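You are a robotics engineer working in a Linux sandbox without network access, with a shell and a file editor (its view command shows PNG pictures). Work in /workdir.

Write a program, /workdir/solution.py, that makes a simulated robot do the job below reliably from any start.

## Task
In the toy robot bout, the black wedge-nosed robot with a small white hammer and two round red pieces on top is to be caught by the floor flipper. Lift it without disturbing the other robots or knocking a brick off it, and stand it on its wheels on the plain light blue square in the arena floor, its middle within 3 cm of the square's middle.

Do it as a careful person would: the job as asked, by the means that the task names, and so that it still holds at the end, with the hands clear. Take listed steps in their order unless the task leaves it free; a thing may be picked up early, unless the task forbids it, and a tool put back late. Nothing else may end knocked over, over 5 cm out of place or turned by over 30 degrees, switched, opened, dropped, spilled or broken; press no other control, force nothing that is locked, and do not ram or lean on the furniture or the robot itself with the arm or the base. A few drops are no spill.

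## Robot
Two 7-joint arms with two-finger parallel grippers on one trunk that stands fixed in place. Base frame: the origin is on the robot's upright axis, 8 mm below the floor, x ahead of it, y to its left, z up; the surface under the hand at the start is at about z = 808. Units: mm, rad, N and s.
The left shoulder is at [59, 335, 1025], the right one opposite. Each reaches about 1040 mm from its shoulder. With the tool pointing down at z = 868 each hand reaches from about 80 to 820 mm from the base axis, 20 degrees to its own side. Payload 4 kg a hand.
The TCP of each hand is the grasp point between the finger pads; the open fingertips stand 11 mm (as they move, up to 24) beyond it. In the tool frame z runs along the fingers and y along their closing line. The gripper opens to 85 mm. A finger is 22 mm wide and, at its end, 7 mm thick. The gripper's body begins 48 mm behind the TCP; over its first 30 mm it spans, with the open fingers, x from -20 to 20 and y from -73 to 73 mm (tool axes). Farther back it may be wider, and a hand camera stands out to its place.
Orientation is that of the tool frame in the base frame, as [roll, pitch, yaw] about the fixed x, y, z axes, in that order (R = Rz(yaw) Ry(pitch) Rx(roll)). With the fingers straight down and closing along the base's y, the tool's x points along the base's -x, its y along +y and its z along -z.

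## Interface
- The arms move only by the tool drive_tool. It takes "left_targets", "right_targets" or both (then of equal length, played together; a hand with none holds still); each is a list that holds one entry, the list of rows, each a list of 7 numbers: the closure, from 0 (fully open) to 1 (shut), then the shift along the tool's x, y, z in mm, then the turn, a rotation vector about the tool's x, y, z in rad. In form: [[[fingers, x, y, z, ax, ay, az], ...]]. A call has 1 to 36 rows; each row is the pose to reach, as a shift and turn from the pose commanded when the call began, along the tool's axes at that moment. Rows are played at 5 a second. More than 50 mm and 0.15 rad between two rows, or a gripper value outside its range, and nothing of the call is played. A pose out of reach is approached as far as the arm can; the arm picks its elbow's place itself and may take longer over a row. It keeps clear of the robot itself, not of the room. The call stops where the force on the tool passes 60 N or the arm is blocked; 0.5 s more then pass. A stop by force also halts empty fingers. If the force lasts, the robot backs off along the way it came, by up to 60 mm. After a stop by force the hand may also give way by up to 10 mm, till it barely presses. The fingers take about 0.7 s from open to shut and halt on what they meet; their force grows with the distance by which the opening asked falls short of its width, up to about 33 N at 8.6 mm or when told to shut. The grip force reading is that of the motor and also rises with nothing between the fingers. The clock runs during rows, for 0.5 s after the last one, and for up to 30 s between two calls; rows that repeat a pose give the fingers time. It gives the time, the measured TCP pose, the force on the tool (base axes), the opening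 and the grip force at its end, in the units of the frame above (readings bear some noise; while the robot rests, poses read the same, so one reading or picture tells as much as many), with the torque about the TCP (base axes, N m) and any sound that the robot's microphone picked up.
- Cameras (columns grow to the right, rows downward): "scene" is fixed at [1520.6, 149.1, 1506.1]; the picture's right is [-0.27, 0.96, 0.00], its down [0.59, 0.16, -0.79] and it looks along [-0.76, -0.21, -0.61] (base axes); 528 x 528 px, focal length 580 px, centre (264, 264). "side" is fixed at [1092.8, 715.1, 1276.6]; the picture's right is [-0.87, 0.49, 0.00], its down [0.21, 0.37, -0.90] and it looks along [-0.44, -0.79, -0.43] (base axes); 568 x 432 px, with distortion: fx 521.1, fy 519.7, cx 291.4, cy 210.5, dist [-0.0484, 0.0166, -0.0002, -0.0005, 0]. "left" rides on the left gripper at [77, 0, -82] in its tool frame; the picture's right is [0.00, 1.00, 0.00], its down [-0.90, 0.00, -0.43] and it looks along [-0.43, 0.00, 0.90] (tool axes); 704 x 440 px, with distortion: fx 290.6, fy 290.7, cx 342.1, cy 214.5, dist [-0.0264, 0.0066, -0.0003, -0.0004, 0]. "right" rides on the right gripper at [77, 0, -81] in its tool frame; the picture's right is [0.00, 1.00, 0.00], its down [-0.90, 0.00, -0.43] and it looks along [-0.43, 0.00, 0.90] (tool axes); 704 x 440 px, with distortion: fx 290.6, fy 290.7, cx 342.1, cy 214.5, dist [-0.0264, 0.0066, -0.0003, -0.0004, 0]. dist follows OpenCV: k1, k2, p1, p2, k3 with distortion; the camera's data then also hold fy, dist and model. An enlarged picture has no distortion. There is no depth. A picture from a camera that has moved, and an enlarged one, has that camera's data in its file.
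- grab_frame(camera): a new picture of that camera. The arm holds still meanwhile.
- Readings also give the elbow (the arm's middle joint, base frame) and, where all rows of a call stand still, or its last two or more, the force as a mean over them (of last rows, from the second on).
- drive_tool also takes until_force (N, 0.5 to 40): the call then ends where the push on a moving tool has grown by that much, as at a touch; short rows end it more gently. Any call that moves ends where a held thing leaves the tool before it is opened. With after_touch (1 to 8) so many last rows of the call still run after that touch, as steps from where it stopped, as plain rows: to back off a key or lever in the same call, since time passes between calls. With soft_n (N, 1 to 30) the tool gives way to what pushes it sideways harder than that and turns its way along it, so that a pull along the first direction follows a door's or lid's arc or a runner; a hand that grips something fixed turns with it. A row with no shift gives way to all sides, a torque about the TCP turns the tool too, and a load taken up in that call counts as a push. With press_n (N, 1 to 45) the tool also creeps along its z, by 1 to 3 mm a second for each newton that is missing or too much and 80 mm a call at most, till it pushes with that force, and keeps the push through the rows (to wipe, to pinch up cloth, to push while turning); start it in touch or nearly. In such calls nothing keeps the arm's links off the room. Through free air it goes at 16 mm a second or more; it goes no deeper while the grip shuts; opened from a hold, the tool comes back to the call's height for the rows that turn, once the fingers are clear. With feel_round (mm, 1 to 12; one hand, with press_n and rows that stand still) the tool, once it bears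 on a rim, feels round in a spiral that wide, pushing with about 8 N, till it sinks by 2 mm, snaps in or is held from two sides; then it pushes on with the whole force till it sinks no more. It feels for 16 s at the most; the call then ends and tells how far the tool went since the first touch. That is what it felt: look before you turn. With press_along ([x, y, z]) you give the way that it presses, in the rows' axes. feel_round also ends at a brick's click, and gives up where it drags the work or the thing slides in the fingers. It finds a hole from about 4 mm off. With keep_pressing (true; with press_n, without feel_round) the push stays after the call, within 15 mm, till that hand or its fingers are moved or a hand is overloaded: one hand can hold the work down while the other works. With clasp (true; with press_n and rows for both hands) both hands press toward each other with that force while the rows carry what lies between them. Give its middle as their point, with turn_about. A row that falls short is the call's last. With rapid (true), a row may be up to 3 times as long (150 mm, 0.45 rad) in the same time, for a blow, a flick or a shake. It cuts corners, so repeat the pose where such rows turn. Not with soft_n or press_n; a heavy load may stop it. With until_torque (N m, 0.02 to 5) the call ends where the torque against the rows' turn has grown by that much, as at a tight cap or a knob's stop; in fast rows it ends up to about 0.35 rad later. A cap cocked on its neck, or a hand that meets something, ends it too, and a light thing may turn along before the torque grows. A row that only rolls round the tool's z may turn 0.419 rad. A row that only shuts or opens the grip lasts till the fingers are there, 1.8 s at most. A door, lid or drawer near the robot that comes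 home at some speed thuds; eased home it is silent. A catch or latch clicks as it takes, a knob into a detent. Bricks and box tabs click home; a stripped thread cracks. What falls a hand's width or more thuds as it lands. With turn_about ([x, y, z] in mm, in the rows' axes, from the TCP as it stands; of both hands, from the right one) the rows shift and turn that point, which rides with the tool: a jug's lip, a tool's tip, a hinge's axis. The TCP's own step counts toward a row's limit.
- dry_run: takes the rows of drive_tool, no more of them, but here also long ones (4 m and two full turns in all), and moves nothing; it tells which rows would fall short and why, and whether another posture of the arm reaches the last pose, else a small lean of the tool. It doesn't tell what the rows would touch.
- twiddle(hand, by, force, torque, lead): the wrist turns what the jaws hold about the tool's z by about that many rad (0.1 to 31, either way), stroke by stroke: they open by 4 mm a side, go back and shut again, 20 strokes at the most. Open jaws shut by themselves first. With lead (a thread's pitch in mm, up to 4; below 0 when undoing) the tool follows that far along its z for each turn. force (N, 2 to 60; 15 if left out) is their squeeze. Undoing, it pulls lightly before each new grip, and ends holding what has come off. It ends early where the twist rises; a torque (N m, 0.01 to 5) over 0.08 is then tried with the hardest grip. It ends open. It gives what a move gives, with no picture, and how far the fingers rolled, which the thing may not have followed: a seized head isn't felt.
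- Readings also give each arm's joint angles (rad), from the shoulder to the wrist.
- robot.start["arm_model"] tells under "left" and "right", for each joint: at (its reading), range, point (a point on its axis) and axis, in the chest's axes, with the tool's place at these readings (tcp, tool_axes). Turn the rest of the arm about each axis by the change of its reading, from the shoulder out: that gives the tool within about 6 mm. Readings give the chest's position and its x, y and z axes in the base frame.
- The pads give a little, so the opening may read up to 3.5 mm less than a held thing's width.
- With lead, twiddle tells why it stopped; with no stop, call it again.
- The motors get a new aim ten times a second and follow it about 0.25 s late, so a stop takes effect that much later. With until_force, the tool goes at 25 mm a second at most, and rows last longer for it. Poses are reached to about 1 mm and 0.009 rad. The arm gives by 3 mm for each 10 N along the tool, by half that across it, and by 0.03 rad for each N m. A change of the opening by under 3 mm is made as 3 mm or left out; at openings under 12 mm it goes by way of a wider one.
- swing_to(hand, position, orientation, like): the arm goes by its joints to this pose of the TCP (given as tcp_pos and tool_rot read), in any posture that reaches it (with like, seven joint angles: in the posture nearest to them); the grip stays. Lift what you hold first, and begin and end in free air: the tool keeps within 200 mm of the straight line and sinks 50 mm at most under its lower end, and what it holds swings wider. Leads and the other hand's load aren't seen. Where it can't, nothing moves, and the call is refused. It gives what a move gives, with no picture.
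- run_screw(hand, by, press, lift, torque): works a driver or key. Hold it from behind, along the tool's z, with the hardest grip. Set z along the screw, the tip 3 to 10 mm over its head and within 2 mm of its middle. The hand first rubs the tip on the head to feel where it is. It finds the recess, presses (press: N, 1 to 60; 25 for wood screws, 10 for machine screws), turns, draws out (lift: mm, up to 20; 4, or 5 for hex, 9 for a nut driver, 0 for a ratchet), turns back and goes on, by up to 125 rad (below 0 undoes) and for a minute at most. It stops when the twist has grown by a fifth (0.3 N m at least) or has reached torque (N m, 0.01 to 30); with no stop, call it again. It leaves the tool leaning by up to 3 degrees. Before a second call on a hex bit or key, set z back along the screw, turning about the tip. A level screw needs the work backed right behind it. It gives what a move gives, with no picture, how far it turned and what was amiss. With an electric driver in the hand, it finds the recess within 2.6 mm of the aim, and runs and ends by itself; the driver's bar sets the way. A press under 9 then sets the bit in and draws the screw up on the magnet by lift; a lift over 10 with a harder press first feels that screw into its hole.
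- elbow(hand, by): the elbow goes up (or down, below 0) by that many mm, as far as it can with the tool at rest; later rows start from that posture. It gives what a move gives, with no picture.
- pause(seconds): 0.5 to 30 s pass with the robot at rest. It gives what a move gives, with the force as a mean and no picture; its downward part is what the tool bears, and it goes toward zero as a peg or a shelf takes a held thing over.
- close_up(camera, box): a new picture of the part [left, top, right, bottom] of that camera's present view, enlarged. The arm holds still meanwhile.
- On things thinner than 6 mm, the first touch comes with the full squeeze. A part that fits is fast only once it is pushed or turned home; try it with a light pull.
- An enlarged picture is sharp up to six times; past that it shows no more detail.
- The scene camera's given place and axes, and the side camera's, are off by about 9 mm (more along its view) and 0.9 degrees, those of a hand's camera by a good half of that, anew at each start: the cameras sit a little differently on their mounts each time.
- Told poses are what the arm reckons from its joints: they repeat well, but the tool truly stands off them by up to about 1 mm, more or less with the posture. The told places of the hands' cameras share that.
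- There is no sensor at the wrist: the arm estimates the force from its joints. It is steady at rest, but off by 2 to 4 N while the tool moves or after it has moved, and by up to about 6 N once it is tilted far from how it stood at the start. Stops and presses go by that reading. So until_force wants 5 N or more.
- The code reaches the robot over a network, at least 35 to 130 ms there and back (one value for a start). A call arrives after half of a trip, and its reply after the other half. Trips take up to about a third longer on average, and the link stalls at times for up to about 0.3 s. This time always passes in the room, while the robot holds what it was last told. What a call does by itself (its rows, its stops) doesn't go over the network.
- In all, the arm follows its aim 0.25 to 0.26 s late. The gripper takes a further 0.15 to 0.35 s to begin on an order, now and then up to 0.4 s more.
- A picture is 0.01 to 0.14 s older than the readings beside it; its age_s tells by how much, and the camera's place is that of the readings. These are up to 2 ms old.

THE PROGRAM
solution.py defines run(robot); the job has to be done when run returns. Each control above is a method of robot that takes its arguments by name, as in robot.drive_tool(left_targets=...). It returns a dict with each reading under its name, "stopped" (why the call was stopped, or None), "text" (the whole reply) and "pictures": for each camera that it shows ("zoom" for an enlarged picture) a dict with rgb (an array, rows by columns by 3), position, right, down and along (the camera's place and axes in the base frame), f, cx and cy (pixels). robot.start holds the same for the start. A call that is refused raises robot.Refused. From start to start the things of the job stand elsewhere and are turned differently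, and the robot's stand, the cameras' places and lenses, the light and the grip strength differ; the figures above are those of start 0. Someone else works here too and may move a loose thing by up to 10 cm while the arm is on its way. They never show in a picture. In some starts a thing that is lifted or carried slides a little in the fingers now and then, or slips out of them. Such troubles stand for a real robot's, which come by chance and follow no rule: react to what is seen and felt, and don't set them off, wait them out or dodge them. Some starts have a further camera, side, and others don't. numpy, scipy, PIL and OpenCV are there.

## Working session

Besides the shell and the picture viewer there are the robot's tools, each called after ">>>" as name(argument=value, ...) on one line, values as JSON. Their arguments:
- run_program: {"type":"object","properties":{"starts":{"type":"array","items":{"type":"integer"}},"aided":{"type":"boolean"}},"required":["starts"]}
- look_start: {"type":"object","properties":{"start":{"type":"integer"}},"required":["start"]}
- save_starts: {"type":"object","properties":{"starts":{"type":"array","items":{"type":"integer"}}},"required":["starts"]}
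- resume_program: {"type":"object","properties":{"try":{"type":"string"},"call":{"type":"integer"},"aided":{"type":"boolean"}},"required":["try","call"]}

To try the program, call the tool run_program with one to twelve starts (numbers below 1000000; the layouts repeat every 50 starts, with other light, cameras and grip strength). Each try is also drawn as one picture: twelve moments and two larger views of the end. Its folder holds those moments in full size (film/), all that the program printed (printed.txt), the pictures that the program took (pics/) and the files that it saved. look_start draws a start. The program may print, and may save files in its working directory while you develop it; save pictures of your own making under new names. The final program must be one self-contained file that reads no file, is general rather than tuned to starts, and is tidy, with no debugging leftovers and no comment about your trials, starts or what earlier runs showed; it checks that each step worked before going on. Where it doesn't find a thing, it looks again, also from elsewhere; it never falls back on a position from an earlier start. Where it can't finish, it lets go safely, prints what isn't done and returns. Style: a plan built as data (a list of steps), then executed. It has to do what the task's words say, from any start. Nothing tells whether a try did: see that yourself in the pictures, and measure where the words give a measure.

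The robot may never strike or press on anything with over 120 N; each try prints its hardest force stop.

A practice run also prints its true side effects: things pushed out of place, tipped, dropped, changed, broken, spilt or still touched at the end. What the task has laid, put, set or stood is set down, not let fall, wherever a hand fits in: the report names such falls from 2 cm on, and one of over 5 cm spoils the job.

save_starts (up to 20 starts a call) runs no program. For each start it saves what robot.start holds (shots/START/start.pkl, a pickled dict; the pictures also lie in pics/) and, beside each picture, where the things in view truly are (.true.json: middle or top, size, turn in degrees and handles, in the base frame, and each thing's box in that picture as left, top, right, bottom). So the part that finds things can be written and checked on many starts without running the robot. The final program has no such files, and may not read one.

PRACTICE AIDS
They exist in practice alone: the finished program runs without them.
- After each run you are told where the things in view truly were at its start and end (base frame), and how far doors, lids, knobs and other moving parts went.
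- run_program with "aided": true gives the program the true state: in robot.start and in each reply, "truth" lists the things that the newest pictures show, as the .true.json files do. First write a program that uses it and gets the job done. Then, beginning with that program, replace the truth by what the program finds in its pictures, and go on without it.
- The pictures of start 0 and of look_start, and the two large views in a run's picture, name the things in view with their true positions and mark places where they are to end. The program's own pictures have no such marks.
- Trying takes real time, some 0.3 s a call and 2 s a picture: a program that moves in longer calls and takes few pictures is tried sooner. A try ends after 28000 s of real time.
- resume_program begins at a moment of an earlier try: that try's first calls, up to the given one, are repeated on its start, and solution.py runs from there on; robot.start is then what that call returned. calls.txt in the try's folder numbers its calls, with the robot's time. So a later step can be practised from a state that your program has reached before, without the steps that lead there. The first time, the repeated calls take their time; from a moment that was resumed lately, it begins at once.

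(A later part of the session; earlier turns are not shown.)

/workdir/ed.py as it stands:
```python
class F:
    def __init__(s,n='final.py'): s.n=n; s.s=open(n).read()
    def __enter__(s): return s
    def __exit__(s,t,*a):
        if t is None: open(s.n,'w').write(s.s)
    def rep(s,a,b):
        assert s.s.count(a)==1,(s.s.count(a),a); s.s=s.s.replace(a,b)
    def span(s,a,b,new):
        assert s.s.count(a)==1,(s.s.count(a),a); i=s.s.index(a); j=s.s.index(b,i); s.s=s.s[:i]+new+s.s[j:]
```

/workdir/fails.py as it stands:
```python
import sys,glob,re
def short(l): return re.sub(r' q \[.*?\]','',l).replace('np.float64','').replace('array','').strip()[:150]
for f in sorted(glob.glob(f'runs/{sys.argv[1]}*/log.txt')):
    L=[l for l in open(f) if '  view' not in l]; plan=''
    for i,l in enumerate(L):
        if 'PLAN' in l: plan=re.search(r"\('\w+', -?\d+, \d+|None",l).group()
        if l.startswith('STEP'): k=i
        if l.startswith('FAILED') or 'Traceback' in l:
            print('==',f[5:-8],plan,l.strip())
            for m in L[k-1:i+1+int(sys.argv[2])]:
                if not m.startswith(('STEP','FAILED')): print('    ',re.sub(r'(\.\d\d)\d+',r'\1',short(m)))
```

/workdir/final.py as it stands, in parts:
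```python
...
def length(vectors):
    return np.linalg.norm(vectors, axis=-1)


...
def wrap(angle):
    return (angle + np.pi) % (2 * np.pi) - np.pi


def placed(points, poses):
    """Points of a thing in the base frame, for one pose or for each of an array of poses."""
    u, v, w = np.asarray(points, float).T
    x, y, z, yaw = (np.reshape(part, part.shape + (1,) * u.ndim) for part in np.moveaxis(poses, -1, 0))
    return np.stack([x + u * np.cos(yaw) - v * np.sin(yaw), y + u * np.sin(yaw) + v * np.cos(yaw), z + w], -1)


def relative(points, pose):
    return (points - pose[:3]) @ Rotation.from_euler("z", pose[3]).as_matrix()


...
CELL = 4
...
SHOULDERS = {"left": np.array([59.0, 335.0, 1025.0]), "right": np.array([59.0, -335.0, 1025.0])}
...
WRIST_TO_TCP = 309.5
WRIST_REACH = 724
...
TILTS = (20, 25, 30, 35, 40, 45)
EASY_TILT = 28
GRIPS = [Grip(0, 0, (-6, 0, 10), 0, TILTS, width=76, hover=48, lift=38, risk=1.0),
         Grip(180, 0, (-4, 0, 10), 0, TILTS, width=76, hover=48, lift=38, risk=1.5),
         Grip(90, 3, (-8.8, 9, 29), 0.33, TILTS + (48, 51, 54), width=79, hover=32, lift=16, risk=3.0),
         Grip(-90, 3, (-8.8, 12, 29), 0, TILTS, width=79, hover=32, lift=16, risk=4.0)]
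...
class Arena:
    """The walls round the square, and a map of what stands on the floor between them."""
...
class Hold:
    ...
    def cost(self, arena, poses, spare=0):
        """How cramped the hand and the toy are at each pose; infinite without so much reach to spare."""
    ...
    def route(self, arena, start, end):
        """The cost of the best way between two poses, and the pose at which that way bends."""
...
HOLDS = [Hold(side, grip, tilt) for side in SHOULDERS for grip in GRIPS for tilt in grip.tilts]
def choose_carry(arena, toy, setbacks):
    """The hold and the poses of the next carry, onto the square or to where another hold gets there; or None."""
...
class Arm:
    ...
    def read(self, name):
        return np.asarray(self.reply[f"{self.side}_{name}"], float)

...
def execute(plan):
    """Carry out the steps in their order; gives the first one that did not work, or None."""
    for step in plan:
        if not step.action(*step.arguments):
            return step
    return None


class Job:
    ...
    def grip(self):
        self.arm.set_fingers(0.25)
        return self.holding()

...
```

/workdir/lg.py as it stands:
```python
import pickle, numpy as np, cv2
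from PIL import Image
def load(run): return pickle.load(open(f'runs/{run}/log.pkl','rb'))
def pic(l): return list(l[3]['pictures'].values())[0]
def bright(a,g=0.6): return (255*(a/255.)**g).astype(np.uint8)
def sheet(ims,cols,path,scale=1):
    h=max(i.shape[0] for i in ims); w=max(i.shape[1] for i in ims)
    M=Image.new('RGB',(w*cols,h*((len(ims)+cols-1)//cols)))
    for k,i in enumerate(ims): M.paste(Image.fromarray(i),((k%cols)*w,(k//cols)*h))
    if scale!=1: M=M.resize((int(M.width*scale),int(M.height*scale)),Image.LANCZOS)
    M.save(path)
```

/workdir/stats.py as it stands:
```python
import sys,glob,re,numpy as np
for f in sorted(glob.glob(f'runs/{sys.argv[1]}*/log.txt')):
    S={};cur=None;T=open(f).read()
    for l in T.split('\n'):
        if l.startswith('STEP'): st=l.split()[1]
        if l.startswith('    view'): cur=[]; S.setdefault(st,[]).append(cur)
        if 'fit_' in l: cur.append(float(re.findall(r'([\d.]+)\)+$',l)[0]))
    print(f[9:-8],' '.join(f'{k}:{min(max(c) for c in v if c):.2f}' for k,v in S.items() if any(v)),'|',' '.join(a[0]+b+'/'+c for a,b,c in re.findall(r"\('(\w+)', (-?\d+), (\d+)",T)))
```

>>> run_program(starts=[18])

```text
start 18: the program ran to its end; ended at 574 s after 352 calls; force stops 0; side effects: none; picture: runs/015_start18/film.png
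truly, at the start (base frame, mm): black wedge toy robot middle [912.0, -91.0, 818.0], turned -87.0 degrees; blue floor flipper square top [918.0, 409.0, 796.0], turned -88.0 degrees; trophy cup middle [585.0, -668.0, 849.0], turned -98.0 degrees; yellow armour brick middle [584.0, 228.0, 838.0], turned -18.0 degrees; grey flywheel middle [626.0, 214.0, 840.0], turned to 0.0 degrees (shut 0.0, open 360.0); red spinner toy robot rear wheels middle [588.0, 226.0, 808.0], turned to 0.0 degrees (shut 0.0, open 360.0); red spinner toy robot middle [617.0, 217.0, 818.0], turned -18.0 degrees; blue armour brick middle [577.0, -344.0, 838.0], turned 12.0 degrees; red score dial middle [608.0, -795.0, 813.0], turned to 0.0 degrees (shut 0.0, open 200.0); red spinner toy robot front wheels middle [630.0, 213.0, 808.0], turned to 0.0 degrees (shut 0.0, open 360.0); blue armour brick middle [588.0, 30.0, 838.0], turned 27.0 degrees; white flipper toy robot rear wheels middle [580.0, -343.0, 808.0], turned to -0.0 degrees (shut 0.0, open 360.0); thin black rod middle [617.0, 346.0, 798.0], turned -88.0 degrees; white flipper toy robot middle [617.0, -335.0, 815.0], turned 12.0 degrees; green flipper toy robot rear wheels middle [592.0, 31.0, 808.0], turned to -0.0 degrees (shut 0.0, open 360.0); green flipper toy robot middle [625.0, 49.0, 815.0], turned 27.0 degrees
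truly, at the end (base frame, mm): black wedge toy robot middle [918.0, 409.0, 818.0], turned 18.0 degrees; blue floor flipper square top [918.0, 409.0, 796.0], turned -88.0 degrees; trophy cup middle [585.0, -668.0, 849.0], turned -98.0 degrees; blue armour brick middle [577.0, -344.0, 838.0], turned 12.0 degrees; white flipper toy robot rear wheels middle [580.0, -343.0, 808.0], turned to -0.0 degrees (shut 0.0, open 360.0); white flipper toy robot middle [617.0, -335.0, 815.0], turned 12.0 degrees; grey scoop of the white robot middle [633.0, -331.0, 821.0], turned to -0.0 degrees (shut 0.0, open 70.0); thin black rod middle [617.0, 346.0, 798.0], turned -88.0 degrees; white flipper toy robot front wheels middle [623.0, -333.0, 808.0], turned to -0.0 degrees (shut 0.0, open 360.0); yellow armour brick middle [584.0, 228.0, 838.0], turned -18.0 degrees; red score dial middle [608.0, -795.0, 813.0], turned to 0.0 degrees (shut 0.0, open 200.0); grey flywheel middle [626.0, 214.0, 840.0], turned to 0.0 degrees (shut 0.0, open 360.0); red spinner toy robot rear wheels middle [588.0, 226.0, 808.0], turned to 0.0 degrees (shut 0.0, open 360.0); sponge middle [754.0, -301.0, 813.0]; red spinner toy robot middle [617.0, 217.0, 818.0], turned -18.0 degrees; dial middle [858.0, -377.0, 844.0], turned to 0.0 degrees (shut 0.0, open 355.0)
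truly, parts that move: grey flywheel turns from 0 (shut) to 360 (open) degrees: 0 at the start, 0 to 0 on the way, 0 at the end; red spinner toy robot rear wheels turns from 0 (shut) to 360 (open) degrees: 0 at the start, 0 to 0 on the way, 0 at the end; red score dial turns from 0 (shut) to 200 (open) degrees: 0 at the start, 0 to 0 on the way, 0 at the end; red spinner toy robot front wheels turns from 0 (shut) to 360 (open) degrees: 0 at the start, 0 to 0 on the way, 0 at the end; white flipper toy robot rear wheels turns from 0 (shut) to 360 (open) degrees: -0 at the start, -0 to -0 on the way, -0 at the end; green flipper toy robot rear wheels turns from 0 (shut) to 360 (open) degrees: -0 at the start, -0 to -0 on the way, -0 at the end; grey scoop of the white robot turns from 0 (shut) to 70 (open) degrees: -0 at the start, -0 to -0 on the way, -0 at the end; white flipper toy robot front wheels turns from 0 (shut) to 360 (open) degrees: -0 at the start, -0 to -0 on the way, -0 at the end
right 90 45 carry the toy True True [868.4   37.94 796.88  -0.38]
right 90 45 carry the toy True True [868.31  39.32 796.54  -0.36]
right 90 45 lift the toy True True [867.91  40.49 796.81  -0.35]
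right 0 30 line the fingers up over the toy True True [867.76  40.38 796.66  -0.35]
right 0 30 line the fingers up over the toy True True [867.79  40.41 796.5   -0.35]
right 0 30 line the fingers up over the toy True True [868.07  40.45 796.65  -0.35]
left -90 30 line the fingers up over the toy True True [867.85  41.34 796.4   -0.36]
left -90 30 line the fingers up over the toy True True [867.81  41.32 796.56  -0.36]
left -90 30 line the fingers up over the toy True True [867.7   41.08 796.39  -0.36]
right -90 40 look at the toy from where it is to be taken True True [868.03  40.53 796.61  -0.35]
right -90 40 look at the toy from where it is to be taken True True [868.2   40.51 796.79  -0.35]
right -90 40 look at the toy from where it is to be taken True True [867.84  40.46 796.53  -0.35]
left 180 30 line the fingers up over the toy True True [867.91  41.15 796.41  -0.36]
left 180 30 line the fingers up over the toy True True [867.71  41.19 796.26  -0.36]
left 180 30 line the fingers up over the toy True True [867.82  41.24 796.63  -0.36]
right 180 40 look at the toy from where it is to be taken True True [868.07  40.48 796.52  -0.35]
right 180 40 look at the toy from where it is to be taken True True [868.18  40.53 796.42  -0.35]
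right 180 40 look at the toy from where it is to be taken True True [868.01  40.64 796.64  -0.36]
left 90 35 line the fingers up over the toy True True [867.61  41.16 796.2   -0.36]
left 90 35 line the fingers up over the toy True True [867.72  41.12 796.73  -0.36]
left 90 35 line the fingers up over the toy True True [867.94  41.01 796.51  -0.36]
The wedge robot stands 1 mm from the square's middle.
```

```bash
cd /workdir && python fails.py 015 0 | head -22; grep -A1 "STEP carry" runs/015_start18/log.txt | head -8 | cut -c1-200
cat > tour.py <<'E'

_bring = Job.bring_toy
def _tour(self):
    legs = [('right', 90, -20), ('right', 0, 50), ('right', -90, 100), ('left', -90, 130), ('left', 180, 180), ('right', 180, 235), ('left', 90, 260)]
    spots = self.arena.spots(np.arange(-200, 201, 20))
    for (side, heading, yaw), nxt in zip(legs, legs[1:] + legs[-1:]):
        for k in range(3):
            ends = np.array([(x, y, self.toy[2], wrap(np.radians(yaw))) for x, y, _ in spots])
            def holds(s, hd): return [h for h in HOLDS if (h.side, h.grip.heading) == (s, hd)]
            on = np.min([h.cost(self.arena, ends, 15) + abs(h.tilt - 28) for h in holds(*nxt[:2])], 0)
            H = holds(side, heading)
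            C = np.array([h.cost(self.arena, self.toy[None]) + h.cost(self.arena, ends, 15) + abs(h.tilt - 28) + on for h in H])
            i, j = np.unravel_index(C.argmin(), C.shape)
            if C.min() > 300: print('none', side, heading, C.min()); break
            f = execute(self.carry_plan(H[i], [ends[j]]))
            print(side, heading, H[i].tilt, f and f.what, self.let_go(), self.find_toy(), self.toy)
            if not f: break
    return _bring(self)
Job.bring_toy = _tour
E
cat > t_tour.py <<'E'
from lg import *; import final; from final import *
np.set_printoptions(precision=2, suppress=True)
R=pickle.load(open('runs/013_start18/rec.pkl','rb')); r=[r for r in R if r[0]=='plan'][0]
A=Arena(r[1]); A.taken,A.painted=r[2:4]; A.room=CELL*distance_transform_edt(~A.taken)-2
class Job:
    arena=A; toy=r[4]
    def bring_toy(s): pass
    def carry_plan(s,h,route): s.toy=route[-1]; return []
    def let_go(s): pass
    find_toy=let_go
exec(open('tour.py').read()); Job().bring_toy()
E
python t_tour.py; cat final.py devtail.py tour.py > solution.py
```

```text
== 015_start18  FAILED carry the toy
     fit_pose 0.0 (([884.  ,  -5.87, 811.68,  -0.76]), (0.82))
     #51 dr right t 84.0 tcp [863.2, 52.4, 851.3] F [-1.4, 2.0, -0.5] w 78.8 43.5
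== 015_start18  FAILED carry the toy
     fit_pose 0.0 (([867.59,  38.21, 807.  ,  -0.38]), (0.88))
     #86 dr right t 125.4 tcp [860.4, 54.3, 848.3] F [1.0, 1.7, -0.8] w 78.8 43.6
== 015_start18  FAILED lift the toy
     #116 dr right t 166.7 tcp [862.8, 53.7, 836.5] F [-1.8, -0.8, 2.5] w 78.8 43.6
     #118 dr right t 169.0 tcp [862.0, 54.3, 837.9] F [-1.5, 0.8, -0.5] w 78.8 43.7
== 015_start18  FAILED line the fingers up over the toy
     fit_pose 0.0 (([867.19,  41.24, 796.8 ,  -0.36]), (0.91))
     #131 dr right t 185.2 tcp [789.3, -4.8, 943.4] F [1.4, 1.1, -0.7] w 85.1 0.1
     #132 dr right t 187.0 tcp [807.9, 6.7, 921.3] F [0.7, 1.1, -1.8] w 85.1 0.0
== 015_start18  FAILED line the fingers up over the toy
     fit_pose 0.0 (([866.99,  41.3 , 796.39,  -0.35]), (0.91))
     #143 dr right t 199.3 tcp [789.1, -3.8, 942.4] F [1.2, 1.7, -1.8] w 85.1 0.1
     #144 dr right t 201.1 tcp [807.7, 7.3, 921.0] F [0.5, 1.5, -0.7] w 85.1 0.0
== 015_start18  FAILED line the fingers up over the toy
     fit_pose 0.0 (([867.1 ,  41.38, 796.71,  -0.36]), (0.90))
     #155 dr right t 213.4 tcp [788.2, -4.7, 943.0] F [-0.2, 2.9, -0.5] w 85.1 0.0
     #156 dr right t 215.2 tcp [807.1, 7.2, 921.1] F [-0.6, 1.9, -0.7] w 85.1 0.1
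== 015_start18  FAILED line the fingers up over the toy
STEP carry the toy
   #48 dr right t 80.5 tcp [885.0, 9.7, 852.3] F [-1.0, 1.9, -1.0] w 78.8 44.4 q [ 0.1  1.3 -0.6  0.7  0.3  0.6  0.6]  
--
STEP carry the toy
   #51 dr right t 84.0 tcp [863.2, 52.4, 851.3] F [-1.4, 2.0, -0.5] w 78.8 43.5 q [ 0.2  1.5 -0.9  0.   0.2  1.1  1.1]  
--
STEP carry the toy
   #86 dr right t 125.4 tcp [860.4, 54.3, 848.3] F [1.0, 1.7, -0.8] w 78.8 43.6 q [ 0.2  1.5 -0.8  0.   0.1  1.1  1.1]  
right 90 40 None None None [821.51 -58.1  796.58  -0.35]
none right 0 inf
none right -90 inf
none left -90 inf
none left 180 inf
none right 180 inf
none left 90 inf
```

```bash
cd /workdir && python - <<'E'
import re
s=open('tour.py').read()
s=re.sub(r"legs = \[.*\n", "legs = [('right', 90, -35), ('left', 0, 0), ('right', 0, 55), ('left', -90, 90), ('right', -90, 145), ('left', 180, 180), ('right', 180, 235), ('left', 90, 265)]\n", s, 1)
open('tour.py','w').write(s)
E
sed -i 's/013_start18/013_start57/' t_tour.py; python t_tour.py; sed -i 's/013_start57/013_start53/' t_tour.py; python t_tour.py; cat final.py devtail.py tour.py > solution.py
```

```text
right 90 30 None None None [748.81 -61.06 791.33  -0.61]
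left 0 30 None None None [748.97 -81.06 791.33   0.  ]
right 0 30 None None None [748.65 -41.06 791.33   0.96]
left -90 30 None None None [748.97 -81.06 791.33   1.57]
right -90 30 None None None [748.97 -81.06 791.33   2.53]
left 180 30 None None None [748.97 -81.06 791.33  -3.14]
right 180 30 None None None [748.97 -81.06 791.33  -2.18]
left 90 30 None None None [728.81 -61.22 791.33  -1.66]
right 90 48 None None None [764.74 160.09 807.09  -0.61]
left 0 30 None None None [789.28 -38.4  807.09   0.  ]
right 0 30 None None None [784.37   1.3  807.09   0.96]
left -90 30 None None None [789.28 -38.4  807.09   1.57]
right -90 30 None None None [789.28 -38.4  807.09   2.53]
left 180 30 None None None [789.28 -38.4  807.09  -3.14]
right 180 30 None None None [789.28 -38.4  807.09  -2.18]
left 90 30 None None None [766.97 -21.   807.09  -1.66]<stdin>:3: DeprecationWarning: 'count' is passed as positional argument
```

>>> run_program(starts=[107])

```text
start 107: the program ran to its end; ended at 640 s after 449 calls; force stops 0; side effects: none; picture: runs/016_start107/film.png
truly, at the start (base frame, mm): black wedge toy robot middle [819.0, -131.0, 812.0], turned -89.0 degrees; blue floor flipper square top [902.0, 382.0, 790.0], turned -90.0 degrees; yellow armour brick middle [562.0, 213.0, 832.0], turned -20.0 degrees; blue armour brick middle [534.0, -357.0, 832.0], turned 10.0 degrees; grey flywheel middle [603.0, 198.0, 834.0], turned to 0.0 degrees (shut 0.0, open 360.0); red spinner toy robot rear wheels middle [566.0, 212.0, 802.0], turned to 0.0 degrees (shut 0.0, open 360.0); grey scoop of the white robot middle [591.0, -347.0, 815.0], turned to -0.0 degrees (shut 0.0, open 70.0); blue armour brick middle [559.0, 15.0, 832.0], turned 25.0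 degrees; white flipper toy robot middle [574.0, -350.0, 809.0], turned 10.0 degrees; red spinner toy robot middle [595.0, 201.0, 812.0], turned -20.0 degrees; white flipper toy robot rear wheels middle [538.0, -357.0, 802.0], turned to -0.0 degrees (shut 0.0, open 360.0); white flipper toy robot front wheels middle [581.0, -349.0, 802.0], turned to -0.0 degrees (shut 0.0, open 360.0); red spinner toy robot front wheels middle [607.0, 197.0, 802.0], turned to 0.0 degrees (shut 0.0, open 360.0); green flipper toy robot rear wheels middle [563.0, 17.0, 802.0], turned to -0.0 degrees (shut 0.0, open 360.0); green flipper toy robot middle [596.0, 33.0, 809.0], turned 25.0 degrees; thin black rod middle [600.0, 331.0, 792.0], turned -90.0 degrees
truly, at the end (base frame, mm): black wedge toy robot middle [901.0, 382.0, 812.0], turned 0.0 degrees; blue floor flipper square top [902.0, 382.0, 790.0], turned -90.0 degrees; blue armour brick middle [534.0, -357.0, 832.0], turned 10.0 degrees; trophy cup middle [530.0, -682.0, 843.0], turned -100.0 degrees; grey scoop of the white robot middle [591.0, -347.0, 815.0], turned to -0.0 degrees (shut 0.0, open 70.0); white flipper toy robot middle [574.0, -350.0, 809.0], turned 10.0 degrees; white flipper toy robot rear wheels middle [538.0, -357.0, 802.0], turned to -0.0 degrees (shut 0.0, open 360.0); white flipper toy robot front wheels middle [581.0, -349.0, 802.0], turned to -0.0 degrees (shut 0.0, open 360.0); thin black rod middle [600.0, 331.0, 792.0], turned -90.0 degrees; sponge middle [713.0, -321.0, 807.0]; dial middle [814.0, -401.0, 838.0], turned to 0.0 degrees (shut 0.0, open 355.0); bout bell middle [824.0, -531.0, 816.0], turned -90.0 degrees; yellow armour brick middle [562.0, 213.0, 832.0], turned -20.0 degrees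; red score dial middle [549.0, -809.0, 807.0], turned to 0.0 degrees (shut 0.0, open 200.0); kitchen timer middle [814.0, -401.0, 808.0], turned -80.0 degrees; grey flywheel middle [603.0, 198.0, 834.0], turned to 0.0 degrees (shut 0.0, open 360.0)
truly, parts that move: grey flywheel turns from 0 (shut) to 360 (open) degrees: 0 at the start, 0 to 0 on the way, 0 at the end; red spinner toy robot rear wheels turns from 0 (shut) to 360 (open) degrees: 0 at the start, 0 to 0 on the way, 0 at the end; grey scoop of the white robot turns from 0 (shut) to 70 (open) degrees: -0 at the start, -0 to -0 on the way, -0 at the end; white flipper toy robot rear wheels turns from 0 (shut) to 360 (open) degrees: -0 at the start, -0 to -0 on the way, -0 at the end; white flipper toy robot front wheels turns from 0 (shut) to 360 (open) degrees: -0 at the start, -0 to -0 on the way, -0 at the end; red spinner toy robot front wheels turns from 0 (shut) to 360 (open) degrees: 0 at the start, 0 to 0 on the way, 0 at the end; green flipper toy robot rear wheels turns from 0 (shut) to 360 (open) degrees: -0 at the start, -0 to -0 on the way, -0 at the end; grey scoop of the green robot turns from 0 (shut) to 70 (open) degrees: -0 at the start, -0 to -0 on the way, -0 at the end
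right 90 30 None True True [750.48 -62.1  791.15  -0.62]
left 0 30 lift the toy True True [737.52 -67.73 790.56  -0.69]
left 0 30 None True True [749.18 -81.13 789.67   0.01]
right 0 30 None True True [748.28 -40.46 790.4    0.96]
left -90 30 None True True [729.1  -41.76 788.89   1.58]
right -90 30 None True True [728.36 118.79 790.11   2.54]
left 180 30 None True True [747.85 -83.15 789.91  -3.14]
right 180 30 None True True [729.54 -61.14 791.24  -2.2 ]
left 90 30 None True True [728.63 -64.07 790.36  -1.66]
Could not lift the toy: letting go and looking again.
Could not carry the toy: letting go and looking again.
The wedge robot stands 1 mm from the square's middle.
```

```bash
cd /workdir && ls shots | tr '\n' ' '; ls shots/3 shots/3/pics; python - <<'E'
import json,glob
from final import *
f=sorted(glob.glob('shots/3/**/*.true.json',recursive=True))
print(f); print(open(f[-1]).read()[:600])
E
```

```text
0 1 10 11 12 13 14 15 16 17 18 19 2 20 21 22 23 24 25 26 27 28 29 3 4 5 6 7 8 9 shots/3:
pics
start.pkl

shots/3/pics:
000_left.json
000_left.png
000_left.true.json
000_right.json
000_right.png
000_right.true.json
000_scene.json
000_scene.png
000_scene.true.json
000_side.json
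000_side.png
000_side.true.json
['shots/3/pics/000_left.true.json', 'shots/3/pics/000_right.true.json', 'shots/3/pics/000_scene.true.json', 'shots/3/pics/000_side.true.json']
{"time_s": 0.0, "things": [{"name": "black wedge toy robot", "centre": [974.0, -190.0, 825.0], "size": [130.0, 76.0, 42.0], "yaw": -82.0, "tilt": 0, "foot_top_z": [804.0, 846.0], "box": [331, 302, 413, 390]}, {"name": "blue floor flipper square", "top": [910.0, 261.0, 803.0], "size": [122.0, 113.0], "yaw": -83.0}, {"name": "blue armour brick", "centre": [612.0, -143.0, 845.0], "size": [16.0, 24.0, 11.0], "yaw": 32.0, "tilt": 0, "foot_top_z": [839.0, 850.0], "box": [197, 230, 209, 242]}, {"name": "green flipper toy robot rear wheels", "centre": [616.0, -141.0, 815.0], "moves": "turns", "axis": 
```

```bash
cd /workdir && cat > t_reach.py <<'E'
import json,glob
from final import *
for s in range(30):
    T={}
    for f in glob.glob(f'shots/{s}/pics/*.true.json'):
        for t in json.load(open(f))['things']: T[t['name']]=t
    t=T['black wedge toy robot']; q=T['blue floor flipper square']
    toy=np.array([*t['centre'][:2],q['top'][2],np.radians(t['yaw'])]); sq=np.array([*q['top'],np.radians(q['yaw']+90)])
    A=Arena(sq)
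    def w(h,p): return length(placed(h.tcp - WRIST_TO_TCP * h.axes[:, 2], p) - SHOULDERS[h.side]+(0,0,h.grip.hover))
    H=[h for h in HOLDS if h.grip.heading==90 and np.isfinite(h.cost(A,toy[None])[0])]
    c=choose_carry(A,toy,Counter()); c2=choose_carry(A,c[1][-1],Counter())
    print(s,toy[:2],t['yaw'],sq[:2],'rel',relative(toy[:3],sq)[:2].round(),'margin',round(WRIST_REACH-min(w(h,toy) for h in H)),c[0].side,c[0].tilt,'|',c2[0].side,c2[0].grip.heading,c2[0].tilt,(c2[1][-1]-sq)[:2].round())
E
python t_reach.py
```

```text
0 [ 861. -245.] -94.0 [975. 243.] rel [ -71. -496.] margin 142 right 30 | left 0 40 [0. 0.]
1 [ 901. -179.] -90.0 [931. 321.] rel [ -21. -500.] margin 93 right 35 | left 0 40 [0. 0.]
2 [ 851. -308.] -94.0 [984. 221.] rel [ -86. -539.] margin 162 right 30 | left 0 45 [0. 0.]
3 [ 974. -190.] -82.0 [910. 261.] rel [   9. -455.] margin 33 right 48 | left 0 40 [0. 0.]
4 [862. -39.] -85.0 [910. 448.] rel [ -82. -482.] margin 86 right 35 | left 0 35 [0. 0.]
5 [ 981. -270.] -83.0 [936. 196.] rel [  -4. -468.] margin 36 right 45 | left 0 40 [0. 0.]
6 [ 903. -281.] -93.0 [971. 233.] rel [ -32. -517.] margin 109 right 30 | left 0 40 [0. 0.]
7 [ 819. -131.] -89.0 [902. 382.] rel [ -83. -513.] margin 157 right 30 | left 0 40 [0. 0.]
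8 [ 982. -285.] -83.0 [946. 237.] rel [ -19. -523.] margin 37 right 45 | left 0 40 [0. 0.]
9 [ 917. -344.] -95.0 [983. 183.] rel [ -11. -531.] margin 98 right 35 | left 0 45 [0. 0.]
10 [ 864. -149.] -85.0 [897. 380.] rel [ -70. -525.] margin 127 right 30 | left 0 40 [0. 0.]
11 [ 860. -143.] -92.0 [922. 324.] rel [ -37. -470.] margin 117 right 30 | left 0 40 [0. 0.]
12 [ 930. -283.] -93.0 [966. 240.] rel [   1. -524.] margin 82 right 35 | left 0 40 [0. 0.]
13 [848. -51.] -86.0 [898. 442.] rel [ -76. -490.] margin 102 right 30 | left 0 35 [0. 0.]
14 [ 936. -114.] -86.0 [902. 424.] rel [   6. -539.] margin 46 right 45 | left 0 40 [0. 0.]
15 [ 852. -116.] -88.0 [905. 417.] rel [ -62. -532.] margin 122 right 30 | left 0 40 [0. 0.]
16 [ 829. -175.] -90.0 [934. 367.] rel [ -96. -544.] margin 160 right 30 | left 0 40 [0. 0.]
17 [ 959. -253.] -86.0 [944. 276.] rel [ -13. -529.] margin 56 right 40 | left 0 40 [0. 0.]
18 [912. -91.] -87.0 [918. 409.] rel [ -23. -499.] margin 59 right 40 | left 0 40 [0. 0.]
19 [ 864. -304.] -95.0 [992. 190.] rel [ -76. -505.] margin 148 right 30 | left 0 45 [-7.  0.]
20 [ 977. -281.] -83.0 [953. 234.] rel [ -30. -515.] margin 41 right 45 | left 0 40 [0. 0.]
21 [904. -32.] -84.0 [899. 447.] rel [ -37. -478.] margin 47 right 45 | left 0 40 [0. 0.]
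22 [ 825. -143.] -87.0 [899. 353.] rel [ -91. -493.] margin 159 right 30 | left 0 30 [0. 0.]
23 [936. -33.] -83.0 [886. 497.] rel [  -6. -532.] margin 20 right 51 | left 0 40 [0. 0.]
24 [ 918. -255.] -94.0 [962. 254.] rel [   1. -511.] margin 89 right 35 | left 0 40 [0. 0.]
25 [944. -58.] -83.0 [899. 471.] rel [ -11. -531.] margin 22 right 48 | left 0 35 [0. 0.]
26 [908. -86.] -83.0 [900. 415.] rel [ -44. -499.] margin 67 right 40 | left 0 40 [0. 0.]
27 [ 891. -148.] -88.0 [933. 337.] rel [ -50. -484.] margin 97 right 35 | left 0 40 [0. 0.]
28 [ 853. -194.] -90.0 [929. 308.] rel [ -67. -503.] margin 144 right 30 | left 0 40 [0. 0.]
29 [ 885. -244.] -90.0 [937. 295.] rel [ -43. -540.] margin 124 right 30 | left 0 40 [0. 0.]
```

```bash
cd /workdir && python - <<'E'
from ed import *
with F() as f:
    f.rep("TILTS + (48, 51, 54), width", "TILTS + FLAT_TILTS, width")
    f.rep("EASY_TILT = 28\n", "FLAT_TILTS = (48, 51, 54, 57, 60, 63)\nEASY_TILT = 28\n")
E
cat > tour.py <<'E'

_bring = Job.bring_toy
def _tour(self):
    for tilt in (63, 60, 57, 63):
        h = next(h for h in HOLDS if (h.side, h.grip.heading, h.tilt) == ('right', 90, tilt))
        end = self.toy + (-12, 0, 0, 0.05)
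        c = h.cost(self.arena, np.array([self.toy, end]))
        f = execute(self.carry_plan(h, [end]))
        print(tilt, c, f and f.what, self.let_go(), self.find_toy(), self.toy)
    return _bring(self)
Job.bring_toy = _tour
E
cat final.py devtail.py tour.py > solution.py
```

```text
(no output)
```

>>> run_program(starts=[73,53])

```text
start 73: the program ran to its end; ended at 404 s after 308 calls; force stops 0; side effects: none; picture: runs/017_start73/film.png
truly, at the start (base frame, mm): black wedge toy robot middle [936.0, -33.0, 825.0], turned -83.0 degrees; blue floor flipper square top [886.0, 497.0, 803.0], turned -84.0 degrees; yellow armour brick middle [562.0, 297.0, 845.0], turned -14.0 degrees; trophy cup middle [613.0, -597.0, 856.0], turned -94.0 degrees; grey flywheel middle [605.0, 286.0, 847.0], turned to 0.0 degrees (shut 0.0, open 360.0); red spinner toy robot rear wheels middle [566.0, 296.0, 815.0], turned to 0.0 degrees (shut 0.0, open 360.0); red spinner toy robot middle [596.0, 288.0, 825.0], turned -14.0 degrees; thin black rod middle [589.0, 418.0, 805.0], turned -84.0 degrees; red spinner toy robot front wheels middle [609.0, 285.0, 815.0], turned to 0.0 degrees (shut 0.0, open 360.0); red score dial middle [643.0, -722.0, 820.0], turned to 0.0 degrees (shut 0.0, open 200.0); blue armour brick middle [578.0, 100.0, 845.0], turned 31.0 degrees; blue armour brick middle [587.0, -274.0, 845.0], turned 16.0 degrees; grey scoop of the green robot middle [627.0, 129.0, 828.0], turned to -0.0 degrees (shut 0.0, open 70.0); green flipper toy robot middle [613.0, 121.0, 822.0], turned 31.0 degrees; green flipper toy robot rear wheels middle [581.0, 102.0, 815.0], turned to -0.0 degrees (shut 0.0, open 360.0); green flipper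 toy robot front wheels middle [619.0, 124.0, 815.0], turned to -0.0 degrees (shut 0.0, open 360.0)
truly, at the end (base frame, mm): black wedge toy robot middle [886.0, 496.0, 825.0], turned 6.0 degrees; blue floor flipper square top [886.0, 497.0, 803.0], turned -84.0 degrees; trophy cup middle [613.0, -597.0, 856.0], turned -94.0 degrees; thin black rod middle [589.0, 418.0, 805.0], turned -84.0 degrees; yellow armour brick middle [562.0, 297.0, 845.0], turned -14.0 degrees; grey flywheel middle [605.0, 286.0, 847.0], turned to 0.0 degrees (shut 0.0, open 360.0); blue armour brick middle [587.0, -274.0, 845.0], turned 16.0 degrees; red score dial middle [643.0, -722.0, 820.0], turned to 0.0 degrees (shut 0.0, open 200.0); red spinner toy robot rear wheels middle [566.0, 296.0, 815.0], turned to 0.0 degrees (shut 0.0, open 360.0); red spinner toy robot middle [596.0, 288.0, 825.0], turned -14.0 degrees; red spinner toy robot front wheels middle [609.0, 285.0, 815.0], turned to 0.0 degrees (shut 0.0, open 360.0); white flipper toy robot rear wheels middle [591.0, -273.0, 815.0], turned to -0.0 degrees (shut 0.0, open 360.0); white flipper toy robot middle [626.0, -263.0, 822.0], turned 16.0 degrees; grey scoop of the white robot middle [643.0, -258.0, 828.0], turned to -0.0 degrees (shut 0.0, open 70.0); white flipper toy robot front wheels middle [633.0, -261.0, 815.0], turned to -0.0 degrees (shut 0.0, open 360.0); red armour brick middle [865.0, 468.0, 840.0], turned 6.0 degrees
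truly, parts that move: grey flywheel turns from 0 (shut) to 360 (open) degrees: 0 at the start, 0 to 0 on the way, 0 at the end; red spinner toy robot rear wheels turns from 0 (shut) to 360 (open) degrees: 0 at the start, 0 to 0 on the way, 0 at the end; red spinner toy robot front wheels turns from 0 (shut) to 360 (open) degrees: 0 at the start, 0 to 0 on the way, 0 at the end; red score dial turns from 0 (shut) to 200 (open) degrees: 0 at the start, 0 to 0 on the way, 0 at the end; grey scoop of the green robot turns from 0 (shut) to 70 (open) degrees: -0 at the start, -0 to -0 on the way, -0 at the end; green flipper toy robot rear wheels turns from 0 (shut) to 360 (open) degrees: -0 at the start, -0 to -0 on the way, -0 at the end; green flipper toy robot front wheels turns from 0 (shut) to 360 (open) degrees: -0 at the start, -0 to -0 on the way, -0 at the end; blue score dial turns from 0 (shut) to 200 (open) degrees: 0 at the start, 0 to 0 on the way, 0 at the end
63 [32.67  9.59] None True True [923.99 -33.98 803.73  -1.41]
60 [23.5   7.67] None True True [911.5  -31.56 804.01  -1.31]
57 [3.05 2.73] None True True [900.51 -28.64 804.38  -1.22]
63 [0.92 2.49] None True True [888.39 -28.65 804.24  -1.15]
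Could not lift the toy: letting go and looking again.
Could not lift the toy: letting go and looking again.
Could not carry the toy: letting go and looking again.
The wedge robot stands 2 mm from the square's middle.

start 53: the program ran to its end; ended at 293 s after 214 calls; force stops 0; side effects: none; picture: runs/017_start53/film.png
truly, at the start (base frame, mm): black wedge toy robot middle [974.0, -190.0, 829.0], turned -82.0 degrees; blue floor flipper square top [910.0, 261.0, 807.0], turned -83.0 degrees; thin black rod middle [616.0, 175.0, 809.0], turned -83.0 degrees; yellow armour brick middle [592.0, 54.0, 849.0], turned -13.0 degrees; red spinner toy robot rear wheels middle [596.0, 53.0, 818.0], turned to 0.0 degrees (shut 0.0, open 360.0); grey flywheel middle [635.0, 44.0, 851.0], turned to 0.0 degrees (shut 0.0, open 360.0); red spinner toy robot middle [626.0, 46.0, 828.0], turned -13.0 degrees; blue armour brick middle [612.0, -143.0, 849.0], turned 32.0 degrees; red spinner toy robot front wheels middle [639.0, 43.0, 818.0], turned to 0.0 degrees (shut 0.0, open 360.0); green flipper toy robot rear wheels middle [616.0, -141.0, 818.0], turned to -0.0 degrees (shut 0.0, open 360.0); green flipper toy robot middle [647.0, -121.0, 826.0], turned 32.0 degrees; grey scoop of the green robot middle [661.0, -112.0, 831.0], turned to -0.0 degrees (shut 0.0, open 70.0); green flipper toy robot front wheels middle [653.0, -118.0, 818.0], turned to -0.0 degrees (shut 0.0, open 360.0)
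truly, at the end (base frame, mm): black wedge toy robot middle [912.0, 260.0, 829.0], turned 7.0 degrees; blue floor flipper square top [910.0, 261.0, 807.0], turned -83.0 degrees; blue armour brick middle [630.0, -516.0, 849.0], turned 17.0 degrees; white flipper toy robot middle [670.0, -504.0, 826.0], turned 17.0 degrees; grey scoop of the white robot middle [686.0, -499.0, 831.0], turned to -0.0 degrees (shut 0.0, open 70.0); sponge middle [804.0, -459.0, 823.0]; trophy cup middle [664.0, -839.0, 859.0], turned -93.0 degrees
truly, parts that move: red spinner toy robot rear wheels turns from 0 (shut) to 360 (open) degrees: 0 at the start, 0 to 0 on the way, 0 at the end; grey flywheel turns from 0 (shut) to 360 (open) degrees: 0 at the start, 0 to 0 on the way, 0 at the end; red spinner toy robot front wheels turns from 0 (shut) to 360 (open) degrees: 0 at the start, 0 to 0 on the way, 0 at the end; green flipper toy robot rear wheels turns from 0 (shut) to 360 (open) degrees: -0 at the start, -0 to -0 on the way, -0 at the end; grey scoop of the green robot turns from 0 (shut) to 70 (open) degrees: -0 at the start, -0 to -0 on the way, -0 at the end; green flipper toy robot front wheels turns from 0 (shut) to 360 (open) degrees: -0 at the start, -0 to -0 on the way, -0 at the end; white flipper toy robot rear wheels turns from 0 (shut) to 360 (open) degrees: -0 at the start, -0 to -0 on the way, -0 at the end; grey scoop of the white robot turns from 0 (shut) to 70 (open) degrees: -0 at the start, -0 to -0 on the way, -0 at the end
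63 [15.91  2.21] lift the toy True True [ 973.24 -164.17  806.55   -1.38]
60 [11.55  2.71] None True True [ 961.42 -160.53  807.03   -1.28]
57 [2.12 0.  ] None True True [ 949.59 -159.2   807.65   -1.2 ]
63 [0. 0.] None True True [ 938.75 -159.61  807.78   -1.12]
Could not carry the toy: letting go and looking again.
The wedge robot stands 2 mm from the square's middle.
```

```bash
cd /workdir && python stats.py 017; python fails.py 017 0; python fails.py 016 0; python fails.py 014 0 | tail -12; cat fv.py; python fv.py 017_start53 017_start73
```

```text
start53 find:0.93 calibrate:0.96 measure:0.90 look:0.89 line:0.84 lower:0.80 lift:0.85 carry:0.77 set:0.75 see:0.92 let:0.74 | r90/45 l0/45
start73 find:0.87 calibrate:0.99 measure:0.91 look:0.86 line:0.86 lower:0.77 lift:0.80 carry:0.74 set:0.86 see:0.94 let:0.88 | r90/45 l0/40 l0/40 l0/40 l0/35
== 017_start53  FAILED lift the toy
     #46 dr right t 75.1 tcp [987.5, -179.0, 846.8] F [-2.1, 0.8, 1.5] w 78.5 37.8
     #48 dr right t 77.8 tcp [988.0, -178.8, 859.3] F [-1.0, 0.8, -1.7] w 63.9 0.0 STOP stopped in row 5 (right hand): the held thing left the tool; the co
== 017_start53 ('right', 90, 45 FAILED carry the toy
     fit_pose 0.0 (([ 903.45, -129.86,  823.15,   -0.82]), (0.88))
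     #160 dr right t 212.1 tcp [871.9, -88.3, 862.7] F [0.8, 1.2, -0.5] w 64.3 0.1 STOP stopped in row 6 (right hand): the held thing left the tool; the co
== 017_start73 ('left', 0, 40 FAILED lift the toy
     #198 dr left t 260.7 tcp [872.9, -2.5, 824.6] F [0.3, 1.4, -1.7] w 75.9 40.0
     #200 dr left t 264.0 tcp [873.1, -3.0, 860.2] F [-1.0, 0.3, -3.8] w 64.5 0.0 STOP stopped in row 9 (left hand): the held thing left the tool; the comm
== 017_start73 ('left', 0, 40 FAILED lift the toy
     #223 dr left t 291.2 tcp [876.4, -2.8, 824.1] F [-0.3, -0.5, -2.3] w 75.9 39.7
     #225 dr left t 295.0 tcp [877.1, -3.5, 862.9] F [0.3, 1.4, -5.1] w 75.9 39.7
     fit_pose 0.0 (([883.52,  -8.76, 829.77,  -0.73]), (0.52))
     fit_pose 0.0 (([883.47,  -8.66, 829.01,  -0.73]), (0.90))
== 017_start73 ('left', 0, 40 FAILED carry the toy
     fit_pose 0.0 (([889.84,  78.  , 840.9 ,  -0.73]), (0.83))
     #258 dr left t 337.6 tcp [892.1, 168.1, 861.3] F [0.8, -0.1, -4.1] w 64.0 0.1 STOP stopped in row 12 (left hand): the held thing left the tool; the co
== 016_start107  FAILED lift the toy
     #78 dr left t 121.3 tcp [745.0, -59.0, 810.4] F [0.1, 4.0, -1.0] w 76.0 21.8
     #80 dr left t 125.0 tcp [744.9, -60.1, 848.5] F [1.3, 3.5, -5.1] w 64.2 0.0 STOP stopped in row 11 (left hand): the held thing left the tool; the comm
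== 016_start107 ('left', 90, 30 FAILED lift the toy
     #332 dr left t 481.5 tcp [739.6, -55.6, 830.1] F [-1.4, 0.4, 0.0] w 78.7 21.5
     #334 dr left t 484.0 tcp [740.0, -55.8, 843.3] F [1.5, -0.2, -2.1] w 64.2 0.1 STOP stopped in row 5 (left hand): the held thing left the tool; the com
== 016_start107 ('left', 0, 30 FAILED carry the toy
     fit_pose 0.0 (([729.32, -62.35, 826.2 ,  -1.3 ]), (0.85))
     #397 dr left t 572.4 tcp [768.4, 31.2, 847.9] F [1.0, -0.3, -0.5] w 64.2 0.1 STOP stopped in row 12 (left hand): the held thing left the tool; the com
     fit_pose 0.0 (([912.09, -92.25, 798.08,  -1.51]), (0.93))
     #270 dr left t 457.4 tcp [834.6, -28.7, 963.8] F [-0.9, -0.9, 1.8] w 85.3 0.1
     #271 dr left t 459.5 tcp [852.8, -39.9, 942.0] F [0.2, -1.0, 1.0] w 85.3 0.0
== 014_start68 ('left', 0, 40 FAILED lift the toy
     #325 dr left t 539.9 tcp [875.6, -31.4, 818.3] F [0.5, 0.3, 1.3] w 75.9 22.3
     #327 dr left t 543.1 tcp [876.0, -31.7, 853.9] F [0.8, 0.6, 1.1] w 64.5 0.1 STOP stopped in row 9 (left hand): the held thing left the tool; the comma
== 014_start68 ('left', 0, 40 FAILED lift the toy
     #347 dr left t 568.3 tcp [880.0, -30.9, 818.8] F [1.3, -1.2, 0.2] w 75.9 21.5
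     #349 dr left t 571.7 tcp [880.8, -30.6, 854.8] F [1.7, 0.5, 0.8] w 64.5 0.0 STOP stopped in row 10 (left hand): the held thing left the tool; the comm
== 014_start68 ('left', 0, 45 FAILED carry the toy
     fit_pose 0.0 (([886.13, -33.65, 834.61,  -0.84]), (0.85))
     #377 dr left t 607.3 tcp [885.9, 68.4, 855.9] F [1.2, -0.4, 1.3] w 64.5 0.1 STOP stopped in row 11 (left hand): the held thing left the tool; the comm
import sys,re; from lg import *
ims=[]
for run in sys.argv[1:]:
    R=pickle.load(open(f'runs/{run}/rec.pkl','rb')); v=None; pend=False
    for l in open(f'runs/{run}/log.txt'):
        if l.startswith('    view'):
            v=int(l.split()[1])
            if pend: ims.append(bright(R[v][1]['rgb'])[60:,130:570].copy()); pend=False
        if l.startswith('FAILED'):
            ims.append(bright(R[v][1]['rgb'])[60:,130:570].copy()); cv2.putText(ims[-1],run+l[6:-1],(5,20),0,.6,(0,0,255),2); pend=True
sheet(ims,4,'pics/a.png',0.85)
```

View /workdir/runs/017_start53/film.png

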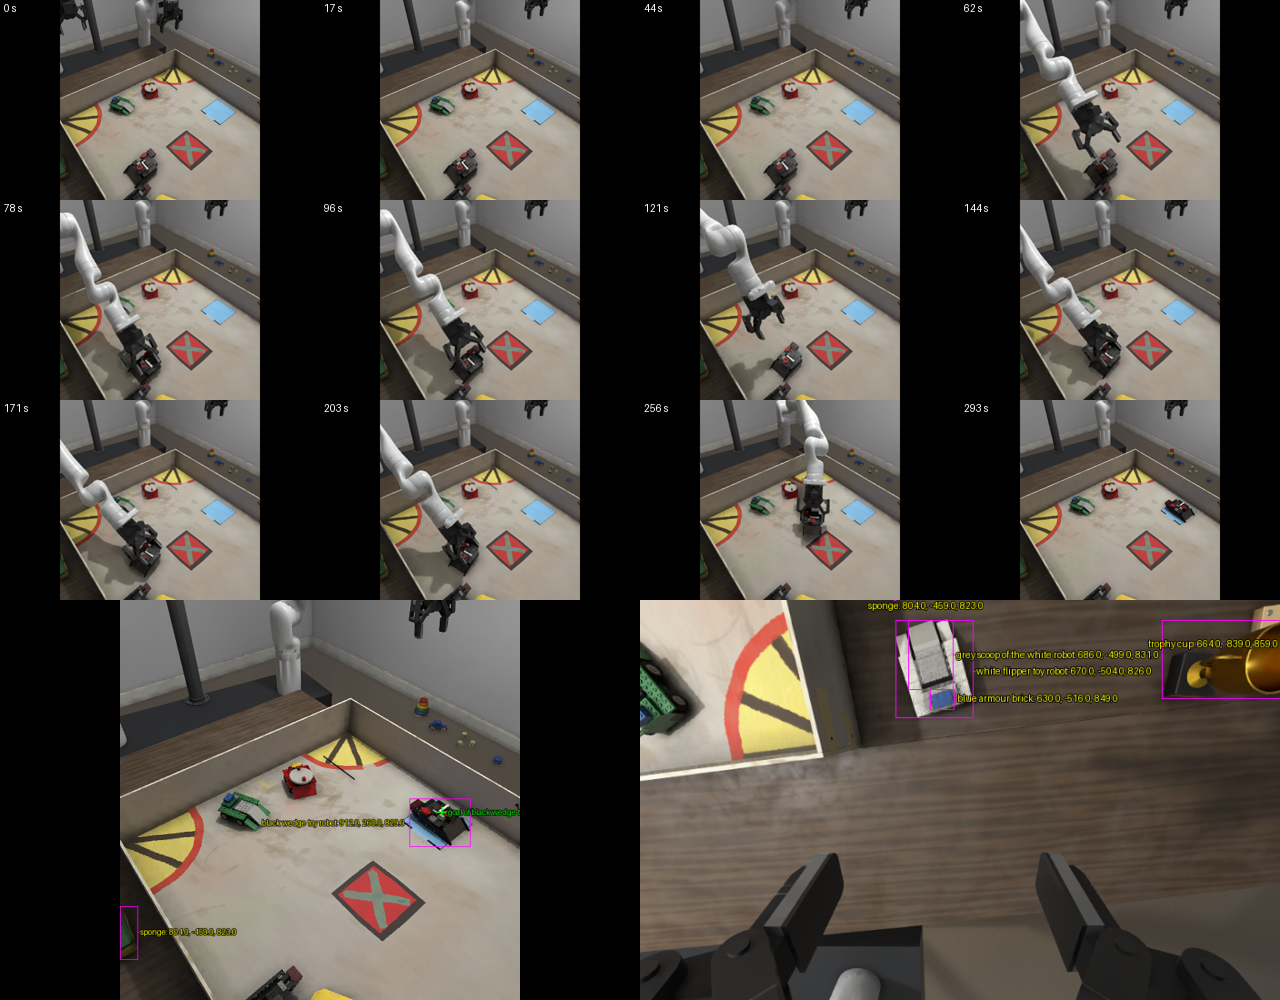

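```bash
cd /workdir && python t_plan.py 0 0.5 | cut -c1-400; python t_reach.py | awk '{print $1,$(NF-9),$(NF-8),$(NF-7),$(NF-6)}' | tr '\n' ';'; cat t_map.py; python t_map.py $(cd runs; ls -d 013* 014* 016* 017_start73)
```

```text
Counter({(('r', 90), ('l', 0)): 104, (('l', 90), ('l', 0)): 8, (None,): 4, (('l', 0),): 3, (('r', 180), ('l', 180)): 1})
0 margin 167 right 30;1 margin 117 right 35;2 margin 187 right 30;3 margin 57 right 48;4 margin 109 right 35;5 margin 61 right 45;6 margin 133 right 30;7 margin 180 right 30;8 margin 61 right 45;9 margin 123 right 35;10 margin 151 right 30;11 margin 140 right 30;12 margin 107 right 35;13 margin 125 right 30;14 margin 70 right 45;15 margin 145 right 30;16 margin 185 right 30;17 margin 80 right 40;18 margin 82 right 40;19 margin 173 right 30;20 margin 65 right 45;21 margin 71 right 45;22 margin 183 right 30;23 margin 44 right 51;24 margin 113 right 35;25 margin 47 right 48;26 margin 91 right 40;27 margin 120 right 35;28 margin 167 right 30;29 margin 148 right 30;import sys; from lg import *; from final import *; from t_off import draw
ims=[]
for run in sys.argv[1:]:
    R=pickle.load(open(f'runs/{run}/rec.pkl','rb')); P=[r for r in R if r[0]=='plan']
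    for r in (P[0],P[-1]):
        A=Arena(r[1]); A.taken,A.painted=r[2:4]; ims.append(draw(A,[r[4]]+(r[5][3] if r[5] else []))); cv2.putText(ims[-1],run,(60,20),0,.6,(0,0,255),2)
sheet(ims,6,'pics/a.png',0.7)
```

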